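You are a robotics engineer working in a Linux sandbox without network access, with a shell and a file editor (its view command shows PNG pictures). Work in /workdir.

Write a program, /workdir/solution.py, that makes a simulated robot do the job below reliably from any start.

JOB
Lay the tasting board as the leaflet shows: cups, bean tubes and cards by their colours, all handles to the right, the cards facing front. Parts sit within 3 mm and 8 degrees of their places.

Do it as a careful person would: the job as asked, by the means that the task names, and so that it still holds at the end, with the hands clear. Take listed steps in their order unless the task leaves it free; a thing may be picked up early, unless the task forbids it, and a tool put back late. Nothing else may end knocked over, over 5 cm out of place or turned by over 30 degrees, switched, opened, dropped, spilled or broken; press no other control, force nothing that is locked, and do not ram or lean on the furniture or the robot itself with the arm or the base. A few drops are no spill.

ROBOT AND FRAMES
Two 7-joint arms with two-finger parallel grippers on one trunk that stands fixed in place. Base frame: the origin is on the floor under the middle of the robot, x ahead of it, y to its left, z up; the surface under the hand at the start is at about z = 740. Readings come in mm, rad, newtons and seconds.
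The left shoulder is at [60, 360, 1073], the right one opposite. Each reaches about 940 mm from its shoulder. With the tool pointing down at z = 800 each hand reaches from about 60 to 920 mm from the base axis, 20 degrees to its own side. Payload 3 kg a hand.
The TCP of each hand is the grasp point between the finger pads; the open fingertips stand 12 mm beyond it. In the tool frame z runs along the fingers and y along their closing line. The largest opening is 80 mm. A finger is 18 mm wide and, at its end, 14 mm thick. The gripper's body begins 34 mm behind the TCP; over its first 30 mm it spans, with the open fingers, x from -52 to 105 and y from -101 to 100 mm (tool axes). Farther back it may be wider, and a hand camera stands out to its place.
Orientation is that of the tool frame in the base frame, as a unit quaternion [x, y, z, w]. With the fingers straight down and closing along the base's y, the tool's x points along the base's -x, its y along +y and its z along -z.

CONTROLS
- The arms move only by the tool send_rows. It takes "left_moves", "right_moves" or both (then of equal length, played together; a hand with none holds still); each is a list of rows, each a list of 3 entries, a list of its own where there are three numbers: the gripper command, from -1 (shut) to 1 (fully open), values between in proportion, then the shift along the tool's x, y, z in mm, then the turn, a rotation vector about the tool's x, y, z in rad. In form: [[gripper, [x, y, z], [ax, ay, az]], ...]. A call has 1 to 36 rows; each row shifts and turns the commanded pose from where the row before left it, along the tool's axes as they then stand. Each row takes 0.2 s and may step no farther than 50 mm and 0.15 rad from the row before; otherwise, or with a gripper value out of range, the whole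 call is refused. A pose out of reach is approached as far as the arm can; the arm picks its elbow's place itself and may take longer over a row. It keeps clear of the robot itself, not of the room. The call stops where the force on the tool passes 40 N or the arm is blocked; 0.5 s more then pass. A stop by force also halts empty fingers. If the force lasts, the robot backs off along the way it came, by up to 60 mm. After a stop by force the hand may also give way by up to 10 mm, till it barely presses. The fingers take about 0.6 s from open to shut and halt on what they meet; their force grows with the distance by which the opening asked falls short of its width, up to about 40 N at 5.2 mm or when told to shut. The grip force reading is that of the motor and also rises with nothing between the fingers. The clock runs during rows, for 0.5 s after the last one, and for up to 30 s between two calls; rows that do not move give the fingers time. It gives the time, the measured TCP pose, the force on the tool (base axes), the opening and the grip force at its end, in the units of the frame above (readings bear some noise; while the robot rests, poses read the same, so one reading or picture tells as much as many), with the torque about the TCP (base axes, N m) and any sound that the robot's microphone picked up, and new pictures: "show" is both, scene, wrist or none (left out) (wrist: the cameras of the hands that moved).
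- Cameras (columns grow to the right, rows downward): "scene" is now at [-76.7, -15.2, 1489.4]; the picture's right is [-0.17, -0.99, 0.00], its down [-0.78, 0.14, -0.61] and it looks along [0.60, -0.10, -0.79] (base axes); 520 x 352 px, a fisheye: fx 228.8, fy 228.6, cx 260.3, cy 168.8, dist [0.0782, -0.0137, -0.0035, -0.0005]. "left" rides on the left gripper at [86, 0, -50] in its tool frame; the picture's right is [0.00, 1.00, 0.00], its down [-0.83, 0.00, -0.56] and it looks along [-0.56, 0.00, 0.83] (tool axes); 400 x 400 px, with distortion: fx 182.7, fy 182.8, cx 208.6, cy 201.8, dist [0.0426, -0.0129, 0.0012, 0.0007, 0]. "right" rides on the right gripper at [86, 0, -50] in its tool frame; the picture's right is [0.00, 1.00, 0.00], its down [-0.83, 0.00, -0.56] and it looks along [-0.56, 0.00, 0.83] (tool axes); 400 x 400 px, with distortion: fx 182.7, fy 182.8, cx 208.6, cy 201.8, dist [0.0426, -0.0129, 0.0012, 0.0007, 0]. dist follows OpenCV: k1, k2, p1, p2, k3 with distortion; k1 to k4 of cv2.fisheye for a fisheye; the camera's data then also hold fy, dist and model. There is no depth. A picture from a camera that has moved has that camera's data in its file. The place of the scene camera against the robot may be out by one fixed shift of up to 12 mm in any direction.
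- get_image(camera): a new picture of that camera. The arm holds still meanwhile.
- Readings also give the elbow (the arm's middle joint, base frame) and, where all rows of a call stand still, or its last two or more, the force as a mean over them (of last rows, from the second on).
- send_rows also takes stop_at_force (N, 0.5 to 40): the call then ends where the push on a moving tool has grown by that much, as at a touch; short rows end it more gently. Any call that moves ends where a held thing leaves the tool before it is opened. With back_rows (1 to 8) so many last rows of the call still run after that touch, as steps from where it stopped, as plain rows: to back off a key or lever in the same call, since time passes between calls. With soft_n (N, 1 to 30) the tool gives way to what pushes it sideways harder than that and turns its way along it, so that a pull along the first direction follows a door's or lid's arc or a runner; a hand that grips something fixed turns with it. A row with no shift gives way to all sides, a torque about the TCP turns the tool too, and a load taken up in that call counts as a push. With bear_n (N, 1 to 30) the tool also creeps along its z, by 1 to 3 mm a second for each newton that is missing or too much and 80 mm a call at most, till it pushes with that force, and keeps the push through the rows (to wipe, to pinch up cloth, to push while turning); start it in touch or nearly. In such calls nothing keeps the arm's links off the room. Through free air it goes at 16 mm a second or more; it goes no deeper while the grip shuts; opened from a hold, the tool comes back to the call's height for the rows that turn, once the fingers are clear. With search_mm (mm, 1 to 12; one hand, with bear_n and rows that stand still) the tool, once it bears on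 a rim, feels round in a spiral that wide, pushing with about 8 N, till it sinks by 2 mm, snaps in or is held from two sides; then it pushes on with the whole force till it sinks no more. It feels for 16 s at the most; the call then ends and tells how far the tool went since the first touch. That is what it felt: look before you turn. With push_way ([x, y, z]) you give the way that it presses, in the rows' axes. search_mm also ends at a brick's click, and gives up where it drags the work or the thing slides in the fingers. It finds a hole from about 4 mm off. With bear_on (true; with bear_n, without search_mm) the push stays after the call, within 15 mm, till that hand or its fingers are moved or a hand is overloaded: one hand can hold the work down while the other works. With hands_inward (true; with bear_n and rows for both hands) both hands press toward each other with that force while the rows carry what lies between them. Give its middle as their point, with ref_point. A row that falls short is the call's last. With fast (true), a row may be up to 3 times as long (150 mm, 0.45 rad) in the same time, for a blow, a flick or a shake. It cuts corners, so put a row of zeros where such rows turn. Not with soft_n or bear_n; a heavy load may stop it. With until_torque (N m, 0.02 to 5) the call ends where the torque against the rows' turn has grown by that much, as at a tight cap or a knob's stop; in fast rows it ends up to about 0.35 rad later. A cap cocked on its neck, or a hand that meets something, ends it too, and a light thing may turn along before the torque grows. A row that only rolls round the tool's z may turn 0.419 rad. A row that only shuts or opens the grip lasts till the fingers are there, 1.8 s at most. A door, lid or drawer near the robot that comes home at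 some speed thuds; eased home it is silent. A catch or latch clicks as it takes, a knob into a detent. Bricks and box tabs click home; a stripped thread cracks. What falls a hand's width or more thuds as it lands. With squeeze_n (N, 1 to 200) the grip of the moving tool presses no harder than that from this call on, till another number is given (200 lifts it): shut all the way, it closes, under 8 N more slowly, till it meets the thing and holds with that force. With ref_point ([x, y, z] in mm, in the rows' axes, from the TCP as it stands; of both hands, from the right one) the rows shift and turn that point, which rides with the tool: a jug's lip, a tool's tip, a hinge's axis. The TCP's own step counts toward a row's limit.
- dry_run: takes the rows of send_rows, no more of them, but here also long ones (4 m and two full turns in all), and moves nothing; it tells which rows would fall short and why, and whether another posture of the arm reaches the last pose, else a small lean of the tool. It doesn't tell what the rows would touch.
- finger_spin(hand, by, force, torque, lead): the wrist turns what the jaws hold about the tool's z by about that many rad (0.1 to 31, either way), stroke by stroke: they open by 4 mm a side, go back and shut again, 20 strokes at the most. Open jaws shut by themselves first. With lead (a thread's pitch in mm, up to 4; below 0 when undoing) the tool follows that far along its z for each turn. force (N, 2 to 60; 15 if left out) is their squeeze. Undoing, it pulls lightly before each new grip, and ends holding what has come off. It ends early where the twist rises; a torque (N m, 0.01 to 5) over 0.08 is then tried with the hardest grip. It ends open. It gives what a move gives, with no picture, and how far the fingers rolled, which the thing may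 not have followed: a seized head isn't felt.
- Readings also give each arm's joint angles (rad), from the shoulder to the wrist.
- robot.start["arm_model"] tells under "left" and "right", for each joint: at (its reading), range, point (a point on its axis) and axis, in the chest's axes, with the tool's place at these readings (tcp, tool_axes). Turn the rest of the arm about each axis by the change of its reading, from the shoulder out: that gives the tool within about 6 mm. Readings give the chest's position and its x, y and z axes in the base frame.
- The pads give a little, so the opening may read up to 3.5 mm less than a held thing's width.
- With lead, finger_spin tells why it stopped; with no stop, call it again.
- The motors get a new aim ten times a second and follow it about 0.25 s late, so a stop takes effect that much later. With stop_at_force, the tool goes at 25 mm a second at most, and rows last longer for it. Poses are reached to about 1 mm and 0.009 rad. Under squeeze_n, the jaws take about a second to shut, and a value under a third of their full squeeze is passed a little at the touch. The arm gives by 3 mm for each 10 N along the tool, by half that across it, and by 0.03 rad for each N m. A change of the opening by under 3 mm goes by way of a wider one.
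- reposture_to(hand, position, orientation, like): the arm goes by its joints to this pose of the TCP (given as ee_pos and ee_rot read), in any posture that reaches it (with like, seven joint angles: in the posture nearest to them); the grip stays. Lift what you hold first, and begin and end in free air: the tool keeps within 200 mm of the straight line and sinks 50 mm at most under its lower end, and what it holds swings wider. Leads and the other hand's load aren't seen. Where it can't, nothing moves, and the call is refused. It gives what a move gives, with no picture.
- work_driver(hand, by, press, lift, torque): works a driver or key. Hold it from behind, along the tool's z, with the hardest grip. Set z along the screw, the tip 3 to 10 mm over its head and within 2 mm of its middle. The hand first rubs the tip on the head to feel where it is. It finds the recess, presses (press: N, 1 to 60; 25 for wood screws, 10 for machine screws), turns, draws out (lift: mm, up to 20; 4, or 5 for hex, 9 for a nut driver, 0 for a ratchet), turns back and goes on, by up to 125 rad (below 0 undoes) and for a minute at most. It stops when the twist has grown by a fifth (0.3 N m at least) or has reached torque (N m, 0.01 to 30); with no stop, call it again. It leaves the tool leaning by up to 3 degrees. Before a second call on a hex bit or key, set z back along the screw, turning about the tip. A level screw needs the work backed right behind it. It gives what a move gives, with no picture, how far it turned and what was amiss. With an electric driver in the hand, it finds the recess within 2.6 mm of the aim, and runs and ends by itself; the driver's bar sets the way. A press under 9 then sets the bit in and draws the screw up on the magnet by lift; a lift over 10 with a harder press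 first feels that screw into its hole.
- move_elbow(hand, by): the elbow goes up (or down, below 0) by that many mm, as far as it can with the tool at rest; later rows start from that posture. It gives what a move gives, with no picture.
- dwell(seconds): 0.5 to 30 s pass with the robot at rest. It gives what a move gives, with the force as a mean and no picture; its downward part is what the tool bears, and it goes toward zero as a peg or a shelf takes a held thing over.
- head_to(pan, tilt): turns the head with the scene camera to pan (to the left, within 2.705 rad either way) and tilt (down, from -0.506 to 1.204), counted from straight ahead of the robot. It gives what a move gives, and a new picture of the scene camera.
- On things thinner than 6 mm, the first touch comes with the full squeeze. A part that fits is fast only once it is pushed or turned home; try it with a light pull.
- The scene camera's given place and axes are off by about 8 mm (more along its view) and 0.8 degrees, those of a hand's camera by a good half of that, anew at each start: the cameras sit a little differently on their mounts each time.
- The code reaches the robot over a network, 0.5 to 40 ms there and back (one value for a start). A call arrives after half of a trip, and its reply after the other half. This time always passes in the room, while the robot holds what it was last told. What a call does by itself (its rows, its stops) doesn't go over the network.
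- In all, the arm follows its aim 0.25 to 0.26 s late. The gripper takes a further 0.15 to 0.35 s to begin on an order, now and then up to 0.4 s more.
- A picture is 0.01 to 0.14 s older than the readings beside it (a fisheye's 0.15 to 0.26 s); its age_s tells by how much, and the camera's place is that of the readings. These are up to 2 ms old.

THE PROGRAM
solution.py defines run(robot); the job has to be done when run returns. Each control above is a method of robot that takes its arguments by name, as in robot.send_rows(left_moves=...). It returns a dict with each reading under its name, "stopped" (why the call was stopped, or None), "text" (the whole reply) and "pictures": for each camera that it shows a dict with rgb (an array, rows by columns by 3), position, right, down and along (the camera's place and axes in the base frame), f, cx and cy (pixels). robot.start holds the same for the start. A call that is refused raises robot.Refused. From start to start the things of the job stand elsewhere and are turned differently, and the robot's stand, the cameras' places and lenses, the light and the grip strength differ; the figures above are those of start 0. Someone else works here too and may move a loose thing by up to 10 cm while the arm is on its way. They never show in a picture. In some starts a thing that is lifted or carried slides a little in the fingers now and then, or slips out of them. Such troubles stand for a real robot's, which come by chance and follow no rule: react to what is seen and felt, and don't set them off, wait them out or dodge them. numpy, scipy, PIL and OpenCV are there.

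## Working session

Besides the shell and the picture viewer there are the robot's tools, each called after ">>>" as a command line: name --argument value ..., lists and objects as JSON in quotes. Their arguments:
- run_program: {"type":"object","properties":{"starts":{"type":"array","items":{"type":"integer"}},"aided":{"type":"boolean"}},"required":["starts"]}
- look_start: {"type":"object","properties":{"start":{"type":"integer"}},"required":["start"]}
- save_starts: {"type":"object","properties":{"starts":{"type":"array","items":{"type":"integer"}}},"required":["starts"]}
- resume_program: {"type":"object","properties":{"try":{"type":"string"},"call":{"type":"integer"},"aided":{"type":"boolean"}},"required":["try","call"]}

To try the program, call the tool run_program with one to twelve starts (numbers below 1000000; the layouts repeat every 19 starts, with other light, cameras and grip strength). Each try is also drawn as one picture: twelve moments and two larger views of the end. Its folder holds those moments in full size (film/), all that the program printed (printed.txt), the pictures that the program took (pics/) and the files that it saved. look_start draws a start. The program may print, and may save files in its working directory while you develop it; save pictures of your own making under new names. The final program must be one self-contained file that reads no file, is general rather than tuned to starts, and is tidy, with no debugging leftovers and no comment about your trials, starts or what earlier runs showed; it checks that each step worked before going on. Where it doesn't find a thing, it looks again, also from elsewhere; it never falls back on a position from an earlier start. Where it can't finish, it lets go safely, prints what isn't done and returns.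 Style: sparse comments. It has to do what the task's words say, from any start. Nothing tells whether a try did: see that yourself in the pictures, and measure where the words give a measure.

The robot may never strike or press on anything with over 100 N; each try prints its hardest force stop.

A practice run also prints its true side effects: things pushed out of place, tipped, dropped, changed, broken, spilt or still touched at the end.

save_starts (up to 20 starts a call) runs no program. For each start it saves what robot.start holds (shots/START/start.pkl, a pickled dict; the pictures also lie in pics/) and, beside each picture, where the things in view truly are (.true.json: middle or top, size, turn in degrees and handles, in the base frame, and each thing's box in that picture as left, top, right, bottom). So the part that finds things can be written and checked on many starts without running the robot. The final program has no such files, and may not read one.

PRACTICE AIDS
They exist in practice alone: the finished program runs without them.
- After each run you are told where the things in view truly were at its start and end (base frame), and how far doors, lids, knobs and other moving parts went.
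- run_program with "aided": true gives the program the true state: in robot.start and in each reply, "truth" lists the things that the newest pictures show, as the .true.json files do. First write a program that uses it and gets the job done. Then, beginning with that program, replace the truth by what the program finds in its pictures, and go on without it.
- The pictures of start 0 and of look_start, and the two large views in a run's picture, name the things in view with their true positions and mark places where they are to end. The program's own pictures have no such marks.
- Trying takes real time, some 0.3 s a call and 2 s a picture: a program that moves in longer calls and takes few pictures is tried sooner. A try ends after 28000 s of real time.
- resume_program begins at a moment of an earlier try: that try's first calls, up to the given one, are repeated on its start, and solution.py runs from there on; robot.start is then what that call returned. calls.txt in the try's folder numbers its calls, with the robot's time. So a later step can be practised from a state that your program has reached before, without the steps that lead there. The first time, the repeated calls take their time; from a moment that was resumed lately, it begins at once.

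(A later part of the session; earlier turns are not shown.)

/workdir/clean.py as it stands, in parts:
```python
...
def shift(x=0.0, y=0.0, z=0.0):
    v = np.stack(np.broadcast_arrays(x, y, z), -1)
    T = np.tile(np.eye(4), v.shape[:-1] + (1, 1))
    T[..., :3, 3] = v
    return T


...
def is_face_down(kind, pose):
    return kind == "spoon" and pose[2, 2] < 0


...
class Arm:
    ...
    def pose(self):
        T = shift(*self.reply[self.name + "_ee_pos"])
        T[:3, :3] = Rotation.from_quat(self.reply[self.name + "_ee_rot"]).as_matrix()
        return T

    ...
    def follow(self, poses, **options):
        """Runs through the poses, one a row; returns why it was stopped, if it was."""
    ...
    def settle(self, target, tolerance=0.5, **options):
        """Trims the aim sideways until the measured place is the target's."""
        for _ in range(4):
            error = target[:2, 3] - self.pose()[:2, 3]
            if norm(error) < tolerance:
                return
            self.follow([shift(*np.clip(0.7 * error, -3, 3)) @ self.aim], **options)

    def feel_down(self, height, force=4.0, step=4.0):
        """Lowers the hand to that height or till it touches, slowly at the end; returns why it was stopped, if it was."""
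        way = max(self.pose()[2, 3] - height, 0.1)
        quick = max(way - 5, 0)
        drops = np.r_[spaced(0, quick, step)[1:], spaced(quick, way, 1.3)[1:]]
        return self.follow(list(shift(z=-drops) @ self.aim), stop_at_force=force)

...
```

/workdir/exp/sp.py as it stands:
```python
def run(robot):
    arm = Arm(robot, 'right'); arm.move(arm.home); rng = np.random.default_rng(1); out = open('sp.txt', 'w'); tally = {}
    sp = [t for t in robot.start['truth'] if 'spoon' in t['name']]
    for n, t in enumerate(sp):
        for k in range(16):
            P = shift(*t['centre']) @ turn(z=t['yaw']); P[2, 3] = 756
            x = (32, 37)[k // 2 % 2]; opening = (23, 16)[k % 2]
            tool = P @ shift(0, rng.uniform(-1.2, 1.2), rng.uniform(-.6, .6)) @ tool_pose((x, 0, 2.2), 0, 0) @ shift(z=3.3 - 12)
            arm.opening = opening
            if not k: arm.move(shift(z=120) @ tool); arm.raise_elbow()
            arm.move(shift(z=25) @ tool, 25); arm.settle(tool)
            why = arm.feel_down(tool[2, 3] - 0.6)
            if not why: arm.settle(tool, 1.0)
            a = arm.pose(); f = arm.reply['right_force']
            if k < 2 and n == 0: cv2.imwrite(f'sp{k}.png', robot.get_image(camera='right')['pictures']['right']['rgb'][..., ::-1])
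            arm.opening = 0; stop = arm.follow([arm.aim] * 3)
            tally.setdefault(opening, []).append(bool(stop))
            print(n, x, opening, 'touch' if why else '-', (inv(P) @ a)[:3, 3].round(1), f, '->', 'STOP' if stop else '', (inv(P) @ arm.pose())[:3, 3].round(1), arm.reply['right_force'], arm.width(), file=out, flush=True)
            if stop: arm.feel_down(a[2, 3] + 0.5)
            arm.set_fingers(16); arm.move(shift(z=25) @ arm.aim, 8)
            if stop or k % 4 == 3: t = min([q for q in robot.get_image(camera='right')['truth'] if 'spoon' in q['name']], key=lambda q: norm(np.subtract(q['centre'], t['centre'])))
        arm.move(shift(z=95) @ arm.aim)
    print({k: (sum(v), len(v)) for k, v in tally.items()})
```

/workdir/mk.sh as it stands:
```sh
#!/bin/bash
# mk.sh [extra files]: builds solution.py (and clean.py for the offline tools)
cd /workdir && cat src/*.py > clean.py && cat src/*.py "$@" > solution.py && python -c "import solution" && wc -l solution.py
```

```bash
cd /workdir && cat runs/045_start112/sp.txt | head -50; grep -n "beyond" src/*.py
```

```text
0 32 23 touch [31.8 -0.8 42.7] [0.0, -0.3, 3.3] ->  [31.5 -0.9 42.9] [0.9, 0.7, 3.8] 0.0
0 32 16 touch [32.8 -1.2 43.1] [-0.3, -0.3, 1.8] ->  [32.8 -1.  43.5] [0.3, 0.5, 0.5] 0.0
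0 37 23 touch [37.4 -0.6 12.5] [0.2, 0.4, -0.5] ->  [37.5 -0.5 12.5] [0.9, -0.5, 0.4] 6.8
0 37 16 touch [36.6  0.8 12.2] [-0.3, -0.5, -0.4] ->  [36.7  0.9 12.2] [-0.1, 0.3, 0.4] 6.6
0 32 23 touch [33.7  0.6 12.3] [0.9, 0.0, 0.2] ->  [33.8  0.6 12.4] [0.5, 0.4, -0.4] 6.4
0 32 16 touch [31.5  0.9 12.4] [0.0, -0.3, -1.3] ->  [31.6  0.9 12.5] [1.4, -0.6, 1.3] 6.7
0 37 23 touch [37.7 -1.1 12.4] [0.1, 0.1, 1.0] ->  [37.7 -1.1 12.4] [0.0, 0.9, 0.3] 6.6
0 37 16 - [36.2 -0.8 12.2] [1.6, 0.0, 2.1] -> STOP [35.6 -0.6 12.2] [-0.9, -1.0, 0.5] 6.8
0 32 23 touch [33.2  0.2 12.5] [0.0, 0.4, -0.5] ->  [33.3 -0.8 12.4] [0.6, -1.0, 0.0] 6.4
0 32 16 touch [31.1 -1.1 12.4] [0.2, 0.1, 0.3] ->  [31.2 -1.1 12.4] [-0.3, -0.4, 0.1] 6.4
0 37 23 touch [36.9  0.7 12.4] [0.3, -0.6, 0.0] ->  [36.9  0.7 12.6] [0.0, 0.2, 0.1] 6.5
0 37 16 - [37.4  0.5 12.1] [0.0, -0.3, 0.7] ->  [37.4  0.5 12.3] [-0.2, 0.3, 0.4] 6.3
0 32 23 touch [32.4  0.9 12.3] [-0.2, 0.8, 0.6] ->  [32.5  0.8 12.3] [-1.0, 0.0, -0.2] 6.5
0 32 16 touch [31.6 -0.9 12.2] [0.4, -1.0, 0.8] ->  [31.7 -0.9 12.2] [0.5, 0.0, 0.1] 6.8
0 37 23 - [36.7 -1.7 12.4] [-1.5, 0.5, 2.7] ->  [37.1 -1.7 12.7] [0.7, 0.5, 3.1] 6.6
0 37 16 touch [37.5 -0.1 12.2] [-0.5, 0.3, 1.2] ->  [37.5 -0.1 12.3] [-0.2, 0.7, 0.4] 6.7
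1 32 23 - [32.9  0.7 12.4] [1.7, 2.6, 4.4] ->  [32.2 -1.1 12.2] [1.2, -2.9, 2.7] 6.8
1 32 16 - [32.2 -0.4 12.2] [2.0, 0.7, 2.2] -> STOP [32.1 -1.  12.4] [0.2, -0.4, 0.9] 6.5
1 37 23 touch [37.2 -1.8 12.5] [0.3, 0.2, -0.5] ->  [37.2 -1.7 12.5] [0.1, 0.1, 0.7] 6.6
1 37 16 touch [37.1 -0.  12.5] [0.1, -0.6, 0.4] ->  [37.2  0.9 12.4] [0.3, -0.2, -0.4] 6.6
1 32 23 - [31.9  1.  12.2] [-1.0, -0.8, 2.2] ->  [32.3  0.9 12.4] [0.8, -0.6, 3.0] 6.8
1 32 16 touch [32.3  0.4 12.1] [0.3, -0.4, 0.1] ->  [32.3  0.4 12.3] [0.1, 0.8, -0.1] 6.8
1 37 23 touch [37.4  0.5 12.3] [0.2, -0.2, -0.5] ->  [37.4  0.5 12.2] [0.3, -0.3, -0.1] 6.5
1 37 16 touch [36.5 -0.3 12.5] [0.5, -0.1, 0.6] ->  [36.5 -0.3 12.6] [-0.6, -0.1, 0.0] 6.8
1 32 23 touch [32.5 -0.5 12.1] [0.7, -0.5, -0.3] ->  [32.5 -0.5 12.2] [-0.1, -0.1, 0.3] 6.5
1 32 16 touch [31.1  1.2 12.2] [0.7, 0.3, 0.7] ->  [31.1  1.2 12.2] [0.2, -0.2, -0.6] 6.6
1 37 23 touch [37.6 -1.8 12.6] [-0.6, -0.3, -0.1] ->  [37.6 -1.8 12.6] [0.9, -0.7, 0.2] 6.9
1 37 16 touch [36.8  0.2 12.3] [0.4, -1.2, 0.4] ->  [36.8  0.2 12.3] [0.4, 0.6, -0.8] 6.7
1 32 23 touch [31.2  0.7 12.3] [0.3, 0.0, -0.2] ->  [31.2  0.6 12.5] [-0.2, -0.1, -0.4] 6.6
1 32 16 touch [32.7  0.3 12.2] [-0.4, 0.0, 0.5] ->  [31.8  0.3 12.2] [-1.2, 0.1, -0.5] 6.5
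1 37 23 touch [36.4 -1.1 12.3] [0.1, 0.7, 0.4] ->  [36.4 -1.1 12.5] [1.6, -0.1, 0.6] 6.6
1 37 16 touch [37.   0.9 12.2] [-0.6, -0.8, -0.3] ->  [37.   0.9 12.3] [0.4, -0.3, 1.7] 6.5
2 32 23 touch [33.1  1.1 12.3] [-0.3, -0.9, 0.3] ->  [33.1  1.1 12.4] [0.0, 0.2, 0.0] 6.7
2 32 16 touch [31.8 -1.1 12.3] [0.1, 0.9, 0.2] ->  [31.8 -1.1 12.6] [1.0, 0.1, 0.4] 6.6
2 37 23 - [37.4  1.3 12.3] [-1.1, -0.7, 2.4] ->  [37.9  1.9 12.3] [0.9, 1.4, 2.6] 6.4
2 37 16 - [36.8 -0.8 12.2] [0.6, 0.9, 2.5] ->  [37.  -0.9 12.3] [-0.5, -0.5, 2.3] 6.6
2 32 23 touch [32.3  1.  12.3] [0.3, 0.2, -0.3] ->  [32.3  1.  12.2] [0.7, 0.0, 0.5] 6.5
2 32 16 touch [32.1 -0.1 12.2] [0.2, 0.4, 0.4] ->  [32.1 -0.1 12.2] [0.1, 0.5, 0.5] 6.4
2 37 23 touch [37.   1.1 12.2] [-0.3, -0.7, 0.1] ->  [37.   1.1 12.2] [0.1, 0.1, 0.8] 6.9
2 37 16 touch [37.   1.  12.4] [0.5, 0.2, 0.0] ->  [36.1  1.4 12.9] [1.2, 0.7, 2.2] 6.6
2 32 23 touch [31.2  0.1 12.1] [-0.6, 0.5, 0.5] ->  [31.2  0.1 12.3] [0.4, -0.3, 0.0] 6.6
2 32 16 touch [32.1  0.4 12.4] [-1.0, 0.8, 0.4] ->  [32.1  0.4 12.4] [-0.8, 0.2, 0.6] 6.4
2 37 23 touch [36.8  0.4 12.3] [0.2, 1.0, 1.3] ->  [36.8  0.4 12.3] [0.7, -0.1, 0.1] 6.5
2 37 16 touch [37.3  0.6 12.2] [0.1, 0.4, 0.1] ->  [37.3  0.6 12.3] [-0.9, -0.3, -0.4] 6.7
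2 32 23 - [32.2 -0.8 12.4] [-1.3, -0.8, 2.9] ->  [32.3  0.6 12.6] [0.1, 0.0, 3.9] 6.5
2 32 16 touch [32.2  0.9 12.2] [-0.1, 0.6, 0.2] ->  [32.2  0.9 12.5] [0.5, 0.3, -0.3] 6.6
2 37 23 touch [37.3 -0.6 12.3] [0.6, 1.2, 0.8] ->  [37.3 -0.6 12.3] [0.2, -0.5, 1.6] 6.7
2 37 16 touch [36.5  0.4 12.1] [-0.2, 0.5, -0.2] ->  [36.6  0.4 12.2] [-0.4, -0.5, -0.1] 6.6
src/g_plan.py:14:    beyond: float           # how far the fingertips reach past it
src/g_plan.py:22:    def add(contact, yaw, pitch, beyond, width, cost, side=np.eye(4)):
src/g_plan.py:23:        tool = side @ tool_pose(contact, yaw, pitch) @ shift(z=beyond - 12)
src/g_plan.py:28:            found.append(Grasp(tool, contact, beyond, width, cost + max(5 / room - 1, 0)))
src/g_plan.py:35:            for z, pitch, beyond in ((37, 90, 1), (30, 90, 1), (34, 60, 4), (34, 75, 4)):
src/g_plan.py:36:                add((0, 0, z), yaw, side * pitch, beyond, width, 1.0 + (roll == 0) / 2 + (pitch < 90), rolled)
src/g_plan.py:48:        for (rank, under), pitch, side, beyond, yaw in itertools.product(
src/g_plan.py:52:                add((0, 0, z), yaw, side * pitch, beyond, 2 * radius(kind, z), 0.3 * rank + 0.8 * (beyond < 9))
src/g_plan.py:98:        is_flat = part.kind == "spoon" or grasp.beyond < 2
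src/h_job.py:196:        if not arm.feel_down(tool[2, 3] - (1.8 if is_face_down(part.kind, part.pose) or grasp.beyond == 1 else 0.6)):
src/h_job.py:198:        if arm.pose()[2, 3] - tool[2, 3] > max(grasp.beyond - 2, 3):
```

```bash
cd /workdir && cat src/g_plan.py
```

```text
# ---------------------------------------------------------------- grasps and routes

# To be turned face up, a spoon is stood on its tip and its top is drawn back and down; both in its final frame.
ON_TIP = shift(-56) @ turn(y=-93) @ shift(46.4, 0, -6)
SWIVEL = np.array([(74 * np.sin(a) + 27 * a, 0, 74 * np.cos(a) - 74) for a in np.radians(spaced(0, 42, 3.5))])

PRESS_POINTS = {"spoon": ((2, 0, 2.7), (28, 0, 2.7)), "card": ((0, 0, 31), (0, 0, 15), (0, 0, 47))}


@dataclass
class Grasp:
    tool: np.ndarray        # in the part's frame
    contact: np.ndarray     # the point of the part between the pads
    beyond: float           # how far the fingertips reach past it
    width: float
    cost: float


def grasps(kind):
    found = []

    def add(contact, yaw, pitch, beyond, width, cost, side=np.eye(4)):
        tool = side @ tool_pose(contact, yaw, pitch) @ shift(z=beyond - 12)
        contact = apply(side, np.array([contact]))[0]
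        fingers = clearance(tool, CUP_HANDLE, width + 6)[1] if kind == "cup" else np.inf
        room = min(clearance(tool, SURFACE[kind], width)[0] - 2, fingers)
        if room > 1:
            found.append(Grasp(tool, contact, beyond, width, cost + max(5 / room - 1, 0)))

    if kind == "card":
        for roll, yaw, side in itertools.product(range(0, 360, 90), (90, 270), (-1, 1)):
            rolled, width = middle(kind) @ turn(y=roll) @ inv(middle(kind)), 62.0 if roll % 180 else 60.0
            for pitch in (0, 15, 30, 35, 40, 45, 50, 55, 60)[side > 0:]:
                add((0, 0, 56), yaw, side * pitch, 9, width, bool(roll) + (side * pitch < -35), rolled)
            for z, pitch, beyond in ((37, 90, 1), (30, 90, 1), (34, 60, 4), (34, 75, 4)):
                add((0, 0, z), yaw, side * pitch, beyond, width, 1.0 + (roll == 0) / 2 + (pitch < 90), rolled)
        for yaw, pitch in itertools.product((0, 180), (-30, -15, 0, 15, 30)):
            add((0, 0, 52), yaw, pitch, 9, 2.0, 3.0)
    elif kind == "spoon":
        for yaw, side in itertools.product((0, 180), (np.eye(4), TURNED_OVER)):
            for x in (-8, 4, 16, 26, 32, 37):
                add((x, 0, 2.2), yaw, 0, 3.3, 7.0, (x / 50) ** 2 + yaw / 600, side)
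            add((-32.5, 0, 4.5), yaw, 0, 2.5 if side[2, 2] > 0 else 5.6, 18.0, 2.5, side)
            add((30, 0, 2.2), yaw, 0, 0.8, 7.0, 7.0, side)
        add((21, 0, 6.3), 180, 25, 3.3, 7.0, 1.0, TURNED_OVER)
    else:
        below = {"tube": (22, 13, 40, 62), "glass": (16, 10, 30), "dish": (13, 8), "cup": (11, 6, 22, 32)}[kind]
        for (rank, under), pitch, side, beyond, yaw in itertools.product(
                enumerate(below), (0, 15, 30, 40, 50, 60, 75, 88), (-1, 1), (9, 4), range(0, 360, 15)):
            if pitch or side > 0:
                z = HEIGHT[kind] - under
                add((0, 0, z), yaw, side * pitch, beyond, 2 * radius(kind, z), 0.3 * rank + 0.8 * (beyond < 9))
    return found


def awkwardness(tools):
    """A cost for fingers that do not point down or do not close on the level."""
    tilt, slope = 180 - lean(tools), np.degrees(np.arcsin(np.abs(tools[..., 2, 1]).clip(0, 1)))
    return np.where((tilt > 63) | (slope > 17), np.inf, (tilt / 45) ** 2 + (slope / 12) ** 2)


def spun(kind, poses):
    return (poses[:, None] @ turn(z=np.arange(0, 360, 15 if kind in SPINS_FREELY else 360))).reshape(-1, 4, 4)


@dataclass
class Plan:
    arm: Arm
    grasp: Grasp
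    goal: np.ndarray        # the part's pose when it is let go
    rest: np.ndarray        # and when it has settled
    take_opening: float
    put_opening: float
    cost: float


class Planner:
    def __init__(self, scene, arms):
        self.scene, self.arms = scene, arms
        self.grasps = {kind: grasps(kind) for kind in ORDER}
        self.shunned = {arm: [] for arm in arms}    # tool poses that did not work
        self.blocked = []                           # and those where the fingers met something

    def headroom(self, points):
        scene = self.scene
        ground = np.where(scene.over_board(points, 1.5), BOARD_THICK, MAT_THICK * ~scene.bare[cells(points)])
        return points[..., 2] - scene.table - ground

    def crowding(self, part, pose, grasp, others):
        """A cost for the lack of room round a hand that comes straight down, and the gap for each finger."""
        tool = pose @ grasp.tool
        body, fingers = np.min([clearance(shift(z=up) @ tool, others, grasp.width) for up in (0, 25)], 0)
        skin = apply(tool, HAND_SKIN)
        body = min(body, self.headroom(skin).min(), ((skin[:, 1:2] - self.scene.ends) * (1, -1)).min() - 25)
        tips = apply(tool, finger_skin(grasp.width + 8))
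        at_board = self.scene.over_board(tips, 1.5) | self.scene.over_board(pose[:3, 3], 40)
        low = np.where(at_board, self.headroom(tips), tips[:, 2] - lowest(part.kind, pose)).min()
        is_flat = part.kind == "spoon" or grasp.beyond < 2
        if body < 2 or fingers < 3.5 or low < (-1.5 if is_flat else 0.8):
            return np.inf, 0
        cost = max(14 / body - 1, 0) + max(10 / fingers - 1, 0) + (0 if is_flat else max(3 / low - 1, 0))
        return cost, np.clip(fingers - 2.5, 2.5, 8)

    def effort(self, arm, tools):
        cost = awkwardness(tools) + np.maximum(arm.strain(tools), arm.strain(shift(z=70) @ tools))
        for bad in self.shunned[arm]:
            cost += 6 * ((gap(tools, bad) < 9) & ((tools[..., :3, :3] * bad[:3, :3]).sum((-1, -2)) > 2.85))
        for bad in self.blocked:
            cost += 6 * ((gap(tools @ shift(z=8), bad @ shift(z=8)) < 12) & (np.abs(tools[..., :3, 1] @ bad[:3, 1]) > 0.9))
        return cost + np.maximum(-arm.side * tools[..., 1, 3], 0) / 300

    def direct(self, part, goals, tolls):
        """The cheapest way for one arm to carry the part to one of the goals, each with its toll, or None."""
        options = [g for g in self.grasps[part.kind] if np.isfinite(awkwardness(part.pose @ g.tool))]
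        if not options or not len(goals):
            return None
        tools = np.array([g.tool for g in options])
        take, costs = part.pose @ tools, []
        for arm in self.arms:
            taking, twist = self.effort(arm, take) + np.abs(heading(take @ DOWN)) / 900, arm.twist(take)
            costs.append([taking + self.effort(arm, goal @ tools) + np.abs(twist - arm.twist(goal @ tools)) / 400
                          for goal in goals])
        costs = np.array(costs) + [g.cost for g in options] + (tolls + gap(goals, part.pose) / 300)[:, None]
        others = self.scene.obstacles(without=part)
        rooms, best = {}, None

        def room(pose, grasp):
            key = (pose @ grasp.tool).round(2).tobytes()
            if key not in rooms:
                rooms[key] = self.crowding(part, pose, grasp, others[norm(others - pose[:3, 3]) < 330])
            return rooms[key]

        for a, j, i in zip(*np.unravel_index(np.argsort(costs, None)[:np.isfinite(costs).sum()], costs.shape)):
            grasp, bound = options[i], np.inf if best is None else best.cost
            if costs[a, j, i] > bound - 0.1:
                break
            first, wide = room(part.pose, grasp)
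            if costs[a, j, i] + first < bound:
                second, narrow = room(goals[j], grasp)
                if costs[a, j, i] + first + second < bound:
                    best = Plan(self.arms[a], grasp, goals[j], goals[j], min(grasp.width + 2 * wide, FULL_OPENING),
                                grasp.width + 2 * min(narrow, 4), costs[a, j, i] + first + second)
        return best

    def free_spots(self, part):
        """Upright poses on the bare table, at spots well apart and near the part."""
        scene = self.scene
        room = CELL * ndimage.distance_transform_edt(scene.bare & ~scene.over_board(FLOOR_PLAN))
        spots = FLOOR_PLAN[(room > 44) & (scene.inside > 52) & scene.open] + (0, 0, scene.table)
        spots = spots[cKDTree(scene.obstacles(without=part)[:, :2]).query(spots[:, :2])[0] > 55]
        chosen = []
        while len(spots) and len(chosen) < 10:
            chosen.append(spots[(norm(spots - part.centre()) + norm(spots - scene.board[:3, 3])).argmin()])
            spots = spots[norm(spots - chosen[-1]) > 70]
        return (shift(*np.reshape(chosen, (-1, 3)).T)[:, None] @ turn(z=np.arange(0, 360, 30))).reshape(-1, 4, 4)

    def halts(self, part, seat):
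        """Poses where the part can wait for a better grasp, upright and then lying, and how it is let go to get there."""
        kind, others, release = part.kind, self.scene.obstacles(without=part), np.eye(4)
        if kind == "card":
            sides = np.array([self.scene.board @ turn(z=90 * k) @ shift(along, BOARD_HALF[1 - k % 2] - 8) for k in range(4)
                              for along in spaced(-1, 1, 0.25 + 0.25 * (k % 2)) * (BOARD_HALF[k % 2] - 40)])
            sides = sides[cKDTree(others).query(apply(sides @ FALLEN[kind][0], SURFACE[kind]))[0].min(1) > 8]
            faces = [(1, turn(z=180) @ FALLEN[kind][1]), (-1, FALLEN[kind][0])]
            lying = [(sides @ T, shift(y=up * fall)) for fall in (0, 7, 14)
                     for up, T in faces if up * part.pose[2, 1] > -0.5]
            return [((seat @ turn(z=180))[None], release)] + lying * bool(lean(part.pose) > 45)
        upright = self.free_spots(part)
        lying = upright @ shift(*-part.centre()[:2], -part.points()[:, 2].min()) @ part.pose
        if is_face_down(kind, part.pose):
            release = ON_TIP
            ends = upright @ shift(*SWIVEL[-1]) @ ON_TIP @ self.grasps[kind][-1].tool
            upright = upright[[min(*clearance(T, others, 20), self.headroom(apply(T, HAND_SKIN)).min()) > 8 for T in ends]]
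        return [(upright, release)] + [(lying, np.eye(4))] * bool(lean(part.pose) > 45)

    def onward(self, kind, halts, goals):
        """For each halt, the least effort of going on from there to a goal."""
        tools = np.array([g.tool for g in self.grasps[kind]])
        least = np.full(len(halts), np.inf)
        for arm in self.arms:
            put = np.min([self.effort(arm, goal @ tools) for goal in goals], 0)
            usable = np.isfinite(put)
            least = np.minimum(least, [(self.effort(arm, halt @ tools[usable]) + put[usable]).min(initial=np.inf)
                                       for halt in halts])
        return least

    def plan(self, part, seat, with_halts):
        """The next carry that takes the part to its seat or to a halt on the way, or None."""
        goals, tolls = spun(part.kind, seat[None]), 0.0
        if part.kind == "spoon":
            roll, drop = grid((0, -2, 3, 6), (0, 2, 4)).T
            goals, tolls = shift(z=2.5 + 0.3 * np.abs(roll) + drop) @ seat @ turn(x=roll), drop / 1.6
        best = self.direct(part, goals, tolls)
        if best is not None:
            best.rest = seat if part.kind == "spoon" else best.goal
        if not with_halts or best is not None and best.cost < 9:
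            return best
        start = part.pose
        for halts, release in self.halts(part, seat):
            ahead = self.onward(part.kind, halts, goals)
            for _ in range(8):
                first = self.direct(part, halts @ release, ahead)
                if first is None:
                    break
                part.pose = first.rest = first.goal @ inv(release)
                second = self.direct(part, goals, tolls)
                part.pose = start
                if second is not None:
                    return first if best is None or first.cost + second.cost < best.cost else best
                ahead[(gap(halts, first.rest) < 50) & ((halts[:, :3, :3] * first.rest[:3, :3]).sum((1, 2)) > 2.4)] = np.inf
            if best is not None:
                break
            goals, tolls = np.r_[goals, halts @ release], 0.0
        return best

    def aside(self, part):
        """A carry that takes the part out of the way as it stands or lies, or None."""
        if part.kind == "card" and lean(part.pose) < 45:
            return None
        halts, _ = self.halts(part, part.pose)[-1]
        return self.direct(part, halts[gap(halts, part.pose) > 120], 0.0)

    def handy(self, part, pose):
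        """The grasps that an arm could make in that pose if the other parts were not there."""
        options = self.grasps[part.kind]
        efforts = np.min([self.effort(arm, pose @ np.array([g.tool for g in options])) for arm in self.arms], 0)
        return [grasp for grasp, effort in zip(options, efforts)
                if effort < 6 and np.isfinite(self.crowding(part, pose, grasp, self.scene.fixtures)[0])]

    def blockers(self, part):
        """The fewest parts that have to make way for a grasp of this one."""
        near = [other for other in self.scene.known(part) if gap(other.pose, part.pose) < 220]
        groups = [[other for other in near if np.isinf(self.crowding(part, part.pose, grasp, other.points())[0])]
                  for grasp in self.handy(part, part.pose)]
        return min(groups, key=lambda group: sum({"card": 99, "tube": 2}.get(other.kind, 1) for other in group), default=[])

    def press(self, part, goal):
        """The arm and tool pose with which shut fingertips can draw a flat part to the goal, or None."""
        others, options = self.scene.obstacles(without=part), []
        for (rank, point), yaw, arm in itertools.product(enumerate(PRESS_POINTS[part.kind]), (90, 270, 0, 180), self.arms):
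            top = apply(part.pose, np.array([point]))[0] + (0, 0, 13.3)
            tool = tool_pose(top, np.degrees(np.arctan2(part.pose[1, 0], part.pose[0, 0])) + yaw)
            way = np.array([blend(part.pose, goal, share) @ inv(part.pose) @ tool for share in (0, 0.5, 1)])
            if min(min(clearance(T, others, 0)) for T in way) > 2 and self.headroom(apply(way, finger_skin(4))).min() > -1:
                options.append((self.effort(arm, way).max() + rank + (yaw % 180 == 0), arm, tool))
        cost, *best = min(options, key=lambda option: option[0], default=[np.inf])
        return best if np.isfinite(cost) else None

    def open_ground(self, part):
        """The nearest pose to which a flat part can be drawn and where it can be gripped, or None."""
        if part.kind not in PRESS_POINTS or np.ptp(part.points()[:, 2]) > 30:
            return None
        others = self.scene.obstacles(without=part)
        tree = cKDTree(others)
        for way in np.concatenate([ring(distance, 0, 16) for distance in (20, 40, 65, 100)]):
            path = apply(shift(*np.outer(spaced(0, 1, 0.1), way).T), part.points())
            snags = (self.headroom(path) < -2).sum(1) + (tree.query(path)[0] < 4).sum(1)
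            goal = shift(*way) @ part.pose
            if (snags.max() <= snags[0] and self.scene.inside[cells(path[-1])].min() > 12 and self.press(part, goal)
                    and any(self.crowding(part, goal, grasp, others)[0] < 1 for grasp in self.handy(part, goal))):
                return goal
        return None

    def route(self, arm, goal):
        """Legs, each a list of rows, that take the hand over everything to the goal or to a safe height above it.

        A load is kept low and away from the table's edge in case it slips, with room for it to sink in the fingers.
        """
        scene, loaded = self.scene, arm.load is not None
        low = loaded and len(scene.known()) == len(scene.parts)
        heights = np.full(FLOOR_PLAN.shape[:2], scene.table + (BOARD_THICK if low else 100), np.float32)
        points = scene.obstacles(without=arm.load)
        np.maximum.at(heights, cells(points), points[:, 2])
        body, margin = np.r_[HAND_SKIN, finger_skin(arm.width() if loaded else FULL_OPENING)], 12
        if loaded:
            load = apply(arm.held, SURFACE[arm.load.kind])
            may_sink = ((load - (0, 0, 12)) @ arm.aim[2, :3]).max()
            body, margin = np.r_[body, load], np.clip(may_sink + 5, 24, 36)
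        heights = cv2.dilate(heights, disc(3 if loaded else 5)) + margin

        start, end = arm.unwound(arm.aim, goal)
        s = np.linspace(0, 1, int(max(norm((end - start)[:2]) / 10, norm((end - start)[3:]) / 5, 12)))
        line = start + np.outer(s, end - start)
        body = apply(wound(line), body)
        bends = np.sin(np.pi * np.outer(s, (1, 2, 3)))

        def bent(x):
            aside = bends @ x.reshape(-1, 3, 2)
            lift = np.array([(heights[cells(body[..., :2] + one[:, None])] - body[..., 2]).max(-1).clip(0)
                             for one in aside])
            z = line[:, 2] + ndimage.maximum_filter1d(lift, 3, mode="nearest")
            z = np.minimum(np.maximum.accumulate(z, 1), np.maximum.accumulate(z[:, ::-1], 1)[:, ::-1])
            return np.dstack([line[:, :2] + aside, z, np.broadcast_to(line[:, 3:], z.shape + (3,))])

        def value(x, _):
            paths = bent(x)
            toll = 1 + np.minimum(arm.strain(wound(paths)), 30) + (paths[..., 2] - line[:, 2]) / (12 if loaded else 80)
            if loaded:
                toll += np.maximum(1 - scene.inside[cells(paths)] / 110, 0) * 8
            return -(toll[:, 1:] * (norm(np.diff(paths[..., :2], axis=1)) + 2)).sum(1) / 300

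        size = min(norm((end - start)[:2]) / 4 + 15, 70)
        path = bent(maximise(value, size * np.repeat((1, 0.6, 0.4), 2), range(5 if loaded else 2), 80))[0]
        step = 20 if loaded else 44
        rise = paced(np.array([start, path[0]]), step) if path[0, 2] > start[2] + 0.5 else []
        first, *others = (paced(leg, step) for leg in arm.legs(path))
        return [rise + first] + others
```

```bash
cd /workdir && python - <<'E'
s=open('src/h_job.py').read()
old="""grasp.beyond == 1 else 0.6)):
            arm.settle(tool, 1.0)
"""
new="""grasp.beyond == 1 else 0.6)):
            arm.follow([shift(z=max(arm.pose()[2, 3] - tool[2, 3], 0)) @ arm.aim])  # tips that press would jam as they shut
            arm.settle(tool, 1.0)
"""
assert s.count(old)==1
open('src/h_job.py','w').write(s.replace(old,new))
s=open('exp/sp.py').read()
s=s.replace("if not why: arm.settle(tool, 1.0)","if not why: arm.follow([shift(z=max(arm.pose()[2, 3] - tool[2, 3], 0)) @ arm.aim]); arm.settle(tool, 1.0)")
s=s.replace("rng.uniform(-.6, .6)","rng.uniform(.2, 1.4)")
open('exp/sp2.py','w').write(s)
E
./mk.sh exp/sp2.py; awk 'length>124' clean.py
```

```text
1977 solution.py
```

>>> run_program --starts '[112,115]' --aided true

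```text
start 112: the program ran to its end; ended at 481 s after 349 calls; force stops 5, the hardest at 40 N; side effects: none; picture: runs/046_start112/film.png
truly, at the start (base frame, mm): tasting board middle [616.0, -29.0, 752.0], turned -86.0 degrees; red origin card middle [586.0, -325.0, 779.0], turned -87.0 degrees; red bean tube middle [719.0, -414.0, 791.0], turned -71.0 degrees; small water glass middle [419.0, 156.0, 776.0], turned -84.0 degrees; red tasting cup middle [662.0, 370.0, 774.0], turned -66.0 degrees; tasting spoon middle [481.0, -468.0, 759.0], turned 3.0 degrees; green origin card middle [706.0, -319.0, 779.0], turned -87.0 degrees; green bean tube middle [491.0, -409.0, 791.0], turned -87.0 degrees; small water glass middle [560.0, 274.0, 784.0], turned -47.0 degrees; green tasting cup middle [456.0, 356.0, 774.0], turned -100.0 degrees; tasting spoon middle [599.0, -462.0, 759.0], turned 3.0 degrees; blue origin card middle [467.0, -331.0, 779.0], turned -87.0 degrees; blue bean tube middle [596.0, -403.0, 791.0], turned -87.0 degrees; small water glass middle [444.0, 81.0, 776.0], turned 72.0 degrees; blue tasting cup middle [554.0, 366.0, 774.0], turned -50.0 degrees; tasting spoon middle [716.0, -456.0, 759.0], turned 3.0 degrees
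truly, at the end (base frame, mm): tasting board middle [616.0, -29.0, 752.0], turned -86.0 degrees; red origin card middle [588.0, -326.0, 779.0], turned -87.0 degrees; red bean tube middle [722.0, -415.0, 791.0], turned -72.0 degrees; small water glass middle [419.0, 156.0, 776.0], turned -84.0 degrees; red tasting cup middle [662.0, 370.0, 774.0], turned -66.0 degrees; tasting spoon middle [483.0, -468.0, 759.0], turned 4.0 degrees; green origin card middle [708.0, -318.0, 779.0], turned -87.0 degrees; green bean tube middle [494.0, -410.0, 791.0], turned -72.0 degrees; small water glass middle [560.0, 274.0, 784.0], turned -47.0 degrees; green tasting cup middle [456.0, 356.0, 774.0], turned -100.0 degrees; tasting spoon middle [619.0, -463.0, 757.0], turned 4.0 degrees; blue origin card middle [468.0, -333.0, 779.0], turned -87.0 degrees; blue bean tube middle [598.0, -404.0, 791.0], turned -87.0 degrees; small water glass middle [444.0, 81.0, 776.0], turned 72.0 degrees; blue tasting cup middle [554.0, 366.0, 774.0], turned -50.0 degrees; tasting spoon middle [718.0, -455.0, 759.0], turned 3.0 degrees
{23: (1, 24), 16: (1, 24)}

start 115: the program ran to its end; ended at 492 s after 371 calls; force stops 3, the hardest at 40 N; side effects: none; picture: runs/046_start115/film.png
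truly, at the start (base frame, mm): tasting board middle [556.0, 25.0, 752.0], turned -91.0 degrees; red origin card middle [527.0, -260.0, 779.0], turned -89.0 degrees; red bean tube middle [638.0, -338.0, 791.0], turned -89.0 degrees; small water glass middle [388.0, 31.0, 776.0], turned -65.0 degrees; red tasting cup middle [610.0, 394.0, 774.0], turned -70.0 degrees; tasting spoon middle [415.0, -399.0, 759.0], turned 1.0 degrees; green origin card middle [647.0, -259.0, 779.0], turned -89.0 degrees; green bean tube middle [428.0, -340.0, 791.0], turned -89.0 degrees; small water glass middle [709.0, 267.0, 784.0], turned 77.0 degrees; green tasting cup middle [421.0, 394.0, 774.0], turned -105.0 degrees; tasting spoon middle [533.0, -398.0, 759.0], turned 1.0 degrees; blue origin card middle [407.0, -261.0, 779.0], turned -89.0 degrees; blue bean tube middle [533.0, -339.0, 791.0], turned -89.0 degrees; small water glass middle [508.0, 517.0, 776.0], turned -62.0 degrees; blue tasting cup middle [520.0, 395.0, 774.0], turned -55.0 degrees; tasting spoon middle [651.0, -396.0, 759.0], turned 1.0 degrees
truly, at the end (base frame, mm): tasting board middle [556.0, 25.0, 752.0], turned -91.0 degrees; red origin card middle [530.0, -263.0, 779.0], turned -89.0 degrees; red bean tube middle [641.0, -341.0, 791.0], turned -89.0 degrees; small water glass middle [388.0, 31.0, 776.0], turned -65.0 degrees; red tasting cup middle [610.0, 394.0, 774.0], turned -70.0 degrees; tasting spoon middle [418.0, -401.0, 759.0], turned 0.0 degrees; green origin card middle [650.0, -263.0, 779.0], turned -89.0 degrees; green bean tube middle [432.0, -344.0, 791.0], turned -74.0 degrees; small water glass middle [709.0, 267.0, 784.0], turned 77.0 degrees; green tasting cup middle [421.0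, 394.0, 774.0], turned -105.0 degrees; tasting spoon middle [535.0, -398.0, 759.0], turned 0.0 degrees; blue origin card middle [410.0, -265.0, 779.0], turned -89.0 degrees; blue bean tube middle [536.0, -342.0, 791.0], turned -89.0 degrees; small water glass middle [508.0, 517.0, 776.0], turned -62.0 degrees; blue tasting cup middle [520.0, 395.0, 774.0], turned -55.0 degrees; tasting spoon middle [654.0, -394.0, 759.0], turned 1.0 degrees
{23: (2, 24), 16: (1, 24)}
```

```bash
cd /workdir && for s in 112 115; do grep -v touch runs/046_start$s/sp.txt; echo; grep STOP runs/046_start$s/sp.txt | grep touch; done
```

```text
0 37 16 - [37.3 -0.5 12.3] [-1.0, 0.2, 2.5] -> STOP [37.4 -0.6 12.4] [-0.1, -0.3, 0.4] 6.6
0 32 23 - [32.8  1.6 12.3] [1.7, -0.3, 1.3] ->  [32.8  1.6 12.3] [0.0, 1.2, -0.5] 6.6
0 37 23 - [37.2 -1.  12.3] [-1.3, 0.5, 3.0] ->  [37.2 -1.1 12.2] [-0.9, -0.1, 2.6] 6.4
1 32 16 - [32.  -0.1 12. ] [1.8, -0.3, 0.0] ->  [32.1  0.  12.6] [0.5, -0.1, 1.4] 6.8
1 37 23 - [37.4 -0.3 12.2] [-1.0, -0.3, 0.8] ->  [37.4 -0.3 12.2] [0.4, -0.8, 1.0] 6.7
1 32 23 - [31.8  1.  12.2] [0.1, -0.1, -0.2] ->  [32.   0.3 12.5] [-0.3, -0.7, 2.6] 6.4
1 32 23 - [31.7 -0.5 12.3] [-0.9, 0.4, 1.3] ->  [31.8 -0.4 12.3] [0.4, 0.3, 0.5] 6.4
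1 32 16 - [31.9  0.3 12.3] [0.5, -1.7, 0.4] ->  [32.3  1.5 12.5] [0.2, 0.0, 2.9] 6.4
1 37 23 - [37.3 -1.3 14.3] [0.0, -0.2, -0.9] -> STOP [38.2 -0.9 16. ] [0.5, 0.0, 0.1] 0.0
1 37 16 - [37.5 -0.8 11.5] [0.1, -1.1, 0.4] ->  [37.6 -0.8 11.5] [-0.8, 0.0, 0.2] 6.7
1 32 23 - [32.6  0.6 12.3] [-1.0, -0.6, 2.4] ->  [32.9  0.9 12.2] [1.2, 1.2, 1.7] 6.6
1 37 23 - [37.1 -0.8 10.2] [-0.2, -0.8, 0.2] ->  [37.1 -0.8 10.1] [-0.4, 0.1, 0.0] 6.4
1 37 16 - [37.1  0.3 11.4] [-0.4, -0.4, -0.2] ->  [37.1  0.3 11.5] [0.7, -0.5, 0.3] 6.4
2 32 16 - [32.  -1.  12.2] [-0.7, 0.9, 2.6] ->  [32.  -1.  12.2] [-0.2, -0.4, 0.5] 6.8
2 37 16 - [37.1 -0.6 12.2] [0.6, 0.0, 0.5] ->  [37.1 -0.6 12.2] [-0.1, -0.6, -0.9] 6.7
2 32 23 - [31.8  0.7 12.2] [-0.6, 0.5, 2.3] ->  [32.   0.7 12.3] [-0.2, 0.4, 3.3] 6.4
2 32 16 - [31.4 -0.2 12.2] [-0.6, 1.7, 2.7] ->  [31.3 -0.2 12.5] [-0.5, 0.3, 2.4] 6.5
2 37 23 - [37.6 -0.1 12.7] [0.6, 0.5, 0.6] ->  [37.6 -0.1 12.7] [0.0, -1.0, -0.5] 6.7
2 37 16 - [37.9  1.  12. ] [-0.1, 0.0, 1.9] ->  [37.9  1.2 12. ] [-0.5, 0.4, 3.1] 6.5
2 32 16 - [31.5  0.4 12.3] [-0.4, -0.1, 0.3] ->  [31.6  0.4 12.3] [0.1, -0.4, 0.7] 6.5
2 37 23 - [37.   1.1 12.4] [0.3, 0.3, -0.4] ->  [37.   1.1 12.4] [-0.8, 0.1, 0.2] 6.4
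2 32 23 - [31.6 -0.4 12.2] [-1.2, 0.4, 1.8] ->  [31.6 -0.2 12.3] [-0.5, -0.2, 0.5] 6.6

0 37 16 - [37.1  0.1 12.3] [1.1, -0.5, 3.2] ->  [37.   1.1 12.5] [-0.2, -0.1, 3.3] 6.5
0 32 23 - [32.1  1.1 12.3] [0.9, -0.3, 0.7] ->  [32.2  1.1 12.4] [0.2, 0.5, -0.1] 6.3
0 32 16 - [32.6 -0.2 12.3] [-0.7, 0.6, 0.5] ->  [32.5 -0.2 12.3] [0.3, -0.8, 0.2] 6.4
1 32 23 - [32.4  0.3 12.6] [0.1, -0.3, -1.0] ->  [32.4  0.2 12.6] [0.0, 0.1, 0.4] 6.5
1 32 16 - [32.4  0.9 12.3] [-0.3, 0.3, 0.3] ->  [32.4  0.8 12.3] [-0.3, 0.5, 0.7] 6.5
1 32 23 - [32.   0.5 12.3] [-0.3, 0.4, 0.9] ->  [32.3  0.8 12.5] [-0.9, -0.8, 3.6] 6.3
1 32 16 - [32.1  0.3 12.3] [0.4, -0.6, 0.4] ->  [32.   0.4 12.3] [0.4, 0.1, 0.4] 6.3
1 37 16 - [37.7 -0.5 12.4] [-0.4, 0.6, 0.6] ->  [37.8 -0.9 12.3] [1.1, -0.7, 3.1] 6.3
1 32 23 - [32.8 -0.6 12.2] [-0.1, 0.4, 1.9] ->  [32.8 -0.6 12.2] [0.0, 1.5, -0.2] 6.4
1 32 23 - [32.   0.7 12.3] [0.9, 0.4, 2.7] ->  [31.7  2.4 12.2] [-0.3, 0.2, 1.9] 6.4
1 32 16 - [31.9  1.5 12.5] [-0.1, 0.3, -0.5] ->  [32.   1.5 12.8] [0.1, 0.2, 0.6] 6.2
2 32 23 - [32.   1.1 12.4] [-1.7, 0.4, 0.1] ->  [32.   1.1 12.6] [-0.4, 0.4, 1.1] 6.4
2 32 16 - [32.2  0.2 12.1] [-0.3, -0.6, 1.9] ->  [32.8 -0.7 12.2] [0.2, -1.0, 2.8] 6.5
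2 37 23 - [37.   0.8 12.3] [-0.8, 0.4, 1.4] -> STOP [36.7  0.8 12.8] [0.2, 0.0, -0.1] 13.8
2 32 23 - [32.4  0.9 12.3] [1.0, -0.5, 1.2] ->  [32.5  0.7 12.3] [0.2, 0.2, -0.9] 6.4
2 37 16 - [37.3  1.6 12.1] [-0.8, 0.5, 2.1] -> STOP [37.1  1.5 12.1] [-0.5, 0.4, 0.2] 6.4
2 32 23 - [31.8  1.3 12.2] [-0.3, 0.0, 1.5] -> STOP [31.3  1.1 12.4] [0.1, -0.6, -0.3] 19.6
2 37 23 - [36.5  0.3 12.3] [0.9, 0.2, 1.1] ->  [37.6  0.6 12.3] [0.9, 0.0, 0.4] 6.1
2 37 16 - [36.8  0.9 12.2] [-2.0, 2.4, 3.0] ->  [37.3 -0.7 12.2] [0.8, -0.1, 3.1] 6.3
2 32 16 - [32.4  0.8 12.2] [-0.2, -0.4, 2.1] ->  [32.   1.7 12.2] [-0.5, 0.5, 3.5] 6.3
2 37 23 - [36.1  0.1 12.3] [0.0, 1.2, 1.0] ->  [36.1 -0.  12.3] [0.6, -0.6, 0.0] 6.6
2 37 16 - [36.8 -1.  12.3] [-1.6, 0.8, 2.4] ->  [36.9 -0.9 12.5] [0.0, 0.0, 1.1] 6.4
```

```bash
cd /workdir && cp old/src_044/h_job.py src/h_job.py && python - <<'E'
s=open('src/h_job.py').read()
old="""        if not arm.feel_down(tool[2, 3] - (1.8 if is_face_down(part.kind, part.pose) or grasp.beyond == 1 else 0.6)):
"""
new="""        to_the_ground = part.kind == "spoon" or grasp.beyond == 1
        if not arm.feel_down(tool[2, 3] - (1.8 if to_the_ground else 0.6)):
"""
assert s.count(old)==1
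open('src/h_job.py','w').write(s.replace(old,new))
s=open('exp/sp.py').read()
s=s.replace("tool[2, 3] - 0.6","tool[2, 3] - 1.8")
open('exp/sp2.py','w').write(s)
E
./mk.sh exp/sp2.py; awk 'length>124' clean.py; grep -n is_face_down src/*.py
```

```text
1977 solution.py
src/b_things.py:79:def is_face_down(kind, pose):
src/e_find.py:107:    return models["spoon's back" if is_face_down(kind, pose) else kind]
src/f_scene.py:54:        hollow = -hollowness(views, pose @ TURNED_OVER) if is_face_down(kind, pose) else hollowness(views, pose)
src/f_scene.py:197:        margin = 0.25 if (is_steady or kind == "card") and is_face_down(kind, propped) == is_face_down(kind, rest) else 0.1
src/g_plan.py:170:        if is_face_down(kind, part.pose):
```

>>> run_program --starts '[112,115]' --aided true

```text
start 112: the program ran to its end; ended at 476 s after 339 calls; force stops 1, the hardest at 40 N; side effects: none; picture: runs/047_start112/film.png
truly, at the start (base frame, mm): tasting board middle [616.0, -29.0, 752.0], turned -86.0 degrees; red origin card middle [586.0, -325.0, 779.0], turned -87.0 degrees; red bean tube middle [719.0, -414.0, 791.0], turned -71.0 degrees; small water glass middle [419.0, 156.0, 776.0], turned -84.0 degrees; red tasting cup middle [662.0, 370.0, 774.0], turned -66.0 degrees; tasting spoon middle [481.0, -468.0, 759.0], turned 3.0 degrees; green origin card middle [706.0, -319.0, 779.0], turned -87.0 degrees; green bean tube middle [491.0, -409.0, 791.0], turned -87.0 degrees; small water glass middle [560.0, 274.0, 784.0], turned -47.0 degrees; green tasting cup middle [456.0, 356.0, 774.0], turned -100.0 degrees; tasting spoon middle [599.0, -462.0, 759.0], turned 3.0 degrees; blue origin card middle [467.0, -331.0, 779.0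], turned -87.0 degrees; blue bean tube middle [596.0, -403.0, 791.0], turned -87.0 degrees; small water glass middle [444.0, 81.0, 776.0], turned 72.0 degrees; blue tasting cup middle [554.0, 366.0, 774.0], turned -50.0 degrees; tasting spoon middle [716.0, -456.0, 759.0], turned 3.0 degrees
truly, at the end (base frame, mm): tasting board middle [616.0, -29.0, 752.0], turned -86.0 degrees; red origin card middle [588.0, -325.0, 779.0], turned -87.0 degrees; red bean tube middle [722.0, -416.0, 791.0], turned -74.0 degrees; small water glass middle [419.0, 156.0, 776.0], turned -84.0 degrees; red tasting cup middle [662.0, 370.0, 774.0], turned -66.0 degrees; tasting spoon middle [482.0, -469.0, 759.0], turned 3.0 degrees; green origin card middle [708.0, -318.0, 779.0], turned -87.0 degrees; green bean tube middle [493.0, -410.0, 791.0], turned -72.0 degrees; small water glass middle [560.0, 274.0, 784.0], turned -47.0 degrees; green tasting cup middle [456.0, 356.0, 774.0], turned -100.0 degrees; tasting spoon middle [598.0, -463.0, 759.0], turned 4.0 degrees; blue origin card middle [469.0, -332.0, 779.0], turned -87.0 degrees; blue bean tube middle [598.0, -404.0, 791.0], turned -88.0 degrees; small water glass middle [444.0, 81.0, 776.0], turned 72.0 degrees; blue tasting cup middle [554.0, 366.0, 774.0], turned -50.0 degrees; tasting spoon middle [715.0, -457.0, 759.0], turned 2.0 degrees
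{23: (0, 24), 16: (1, 24)}

start 115: the program ran to its end; ended at 486 s after 350 calls; force stops 2, the hardest at 40 N; side effects: none; picture: runs/047_start115/film.png
truly, at the start (base frame, mm): tasting board middle [556.0, 25.0, 752.0], turned -91.0 degrees; red origin card middle [527.0, -260.0, 779.0], turned -89.0 degrees; red bean tube middle [638.0, -338.0, 791.0], turned -89.0 degrees; small water glass middle [388.0, 31.0, 776.0], turned -65.0 degrees; red tasting cup middle [610.0, 394.0, 774.0], turned -70.0 degrees; tasting spoon middle [415.0, -399.0, 759.0], turned 1.0 degrees; green origin card middle [647.0, -259.0, 779.0], turned -89.0 degrees; green bean tube middle [428.0, -340.0, 791.0], turned -89.0 degrees; small water glass middle [709.0, 267.0, 784.0], turned 77.0 degrees; green tasting cup middle [421.0, 394.0, 774.0], turned -105.0 degrees; tasting spoon middle [533.0, -398.0, 759.0], turned 1.0 degrees; blue origin card middle [407.0, -261.0, 779.0], turned -89.0 degrees; blue bean tube middle [533.0, -339.0, 791.0], turned -89.0 degrees; small water glass middle [508.0, 517.0, 776.0], turned -62.0 degrees; blue tasting cup middle [520.0, 395.0, 774.0], turned -55.0 degrees; tasting spoon middle [651.0, -396.0, 759.0], turned 1.0 degrees
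truly, at the end (base frame, mm): tasting board middle [556.0, 25.0, 752.0], turned -91.0 degrees; red origin card middle [530.0, -259.0, 779.0], turned -89.0 degrees; red bean tube middle [641.0, -336.0, 791.0], turned -89.0 degrees; small water glass middle [388.0, 31.0, 776.0], turned -65.0 degrees; red tasting cup middle [610.0, 394.0, 774.0], turned -70.0 degrees; tasting spoon middle [418.0, -399.0, 759.0], turned 1.0 degrees; green origin card middle [650.0, -258.0, 779.0], turned -89.0 degrees; green bean tube middle [432.0, -339.0, 791.0], turned -105.0 degrees; small water glass middle [709.0, 267.0, 784.0], turned 77.0 degrees; green tasting cup middle [421.0, 394.0, 774.0], turned -105.0 degrees; tasting spoon middle [534.0, -397.0, 759.0], turned 0.0 degrees; blue origin card middle [409.0, -261.0, 779.0], turned -89.0 degrees; blue bean tube middle [536.0, -338.0, 791.0], turned -89.0 degrees; small water glass middle [508.0, 517.0, 776.0], turned -62.0 degrees; blue tasting cup middle [520.0, 395.0, 774.0], turned -55.0 degrees; tasting spoon middle [653.0, -394.0, 759.0], turned 0.0 degrees
{23: (0, 24), 16: (1, 24)}
```

```bash
cd /workdir && for s in 112 115; do grep -v touch runs/047_start$s/sp.txt; echo; grep STOP runs/047_start$s/sp.txt | grep touch; done; ls runs/047_start112; grep -n -i "stop" runs/047_start115/calls.txt | grep -v "stop_at" | head
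```

```text
1 37 23 - [37.4 -1.4 12.2] [0.8, 0.1, 3.1] ->  [37.1 -0.6 12.5] [0.3, 1.0, 4.7] 6.6

0 37 16 touch [36.2  0.4 12.3] [-0.5, 0.3, 0.4] -> STOP [36.5  1.1 12.7] [0.4, 0.1, -0.1] 12.1

2 32 16 touch [31.6  0.3 12.3] [0.3, -0.5, 1.0] -> STOP [31.1  0.4 12.3] [1.4, 0.4, -0.2] 12.6
calls.txt
film
film.png
pics
printed.txt
solution.py
sp.txt
sp0.png
sp1.png
```

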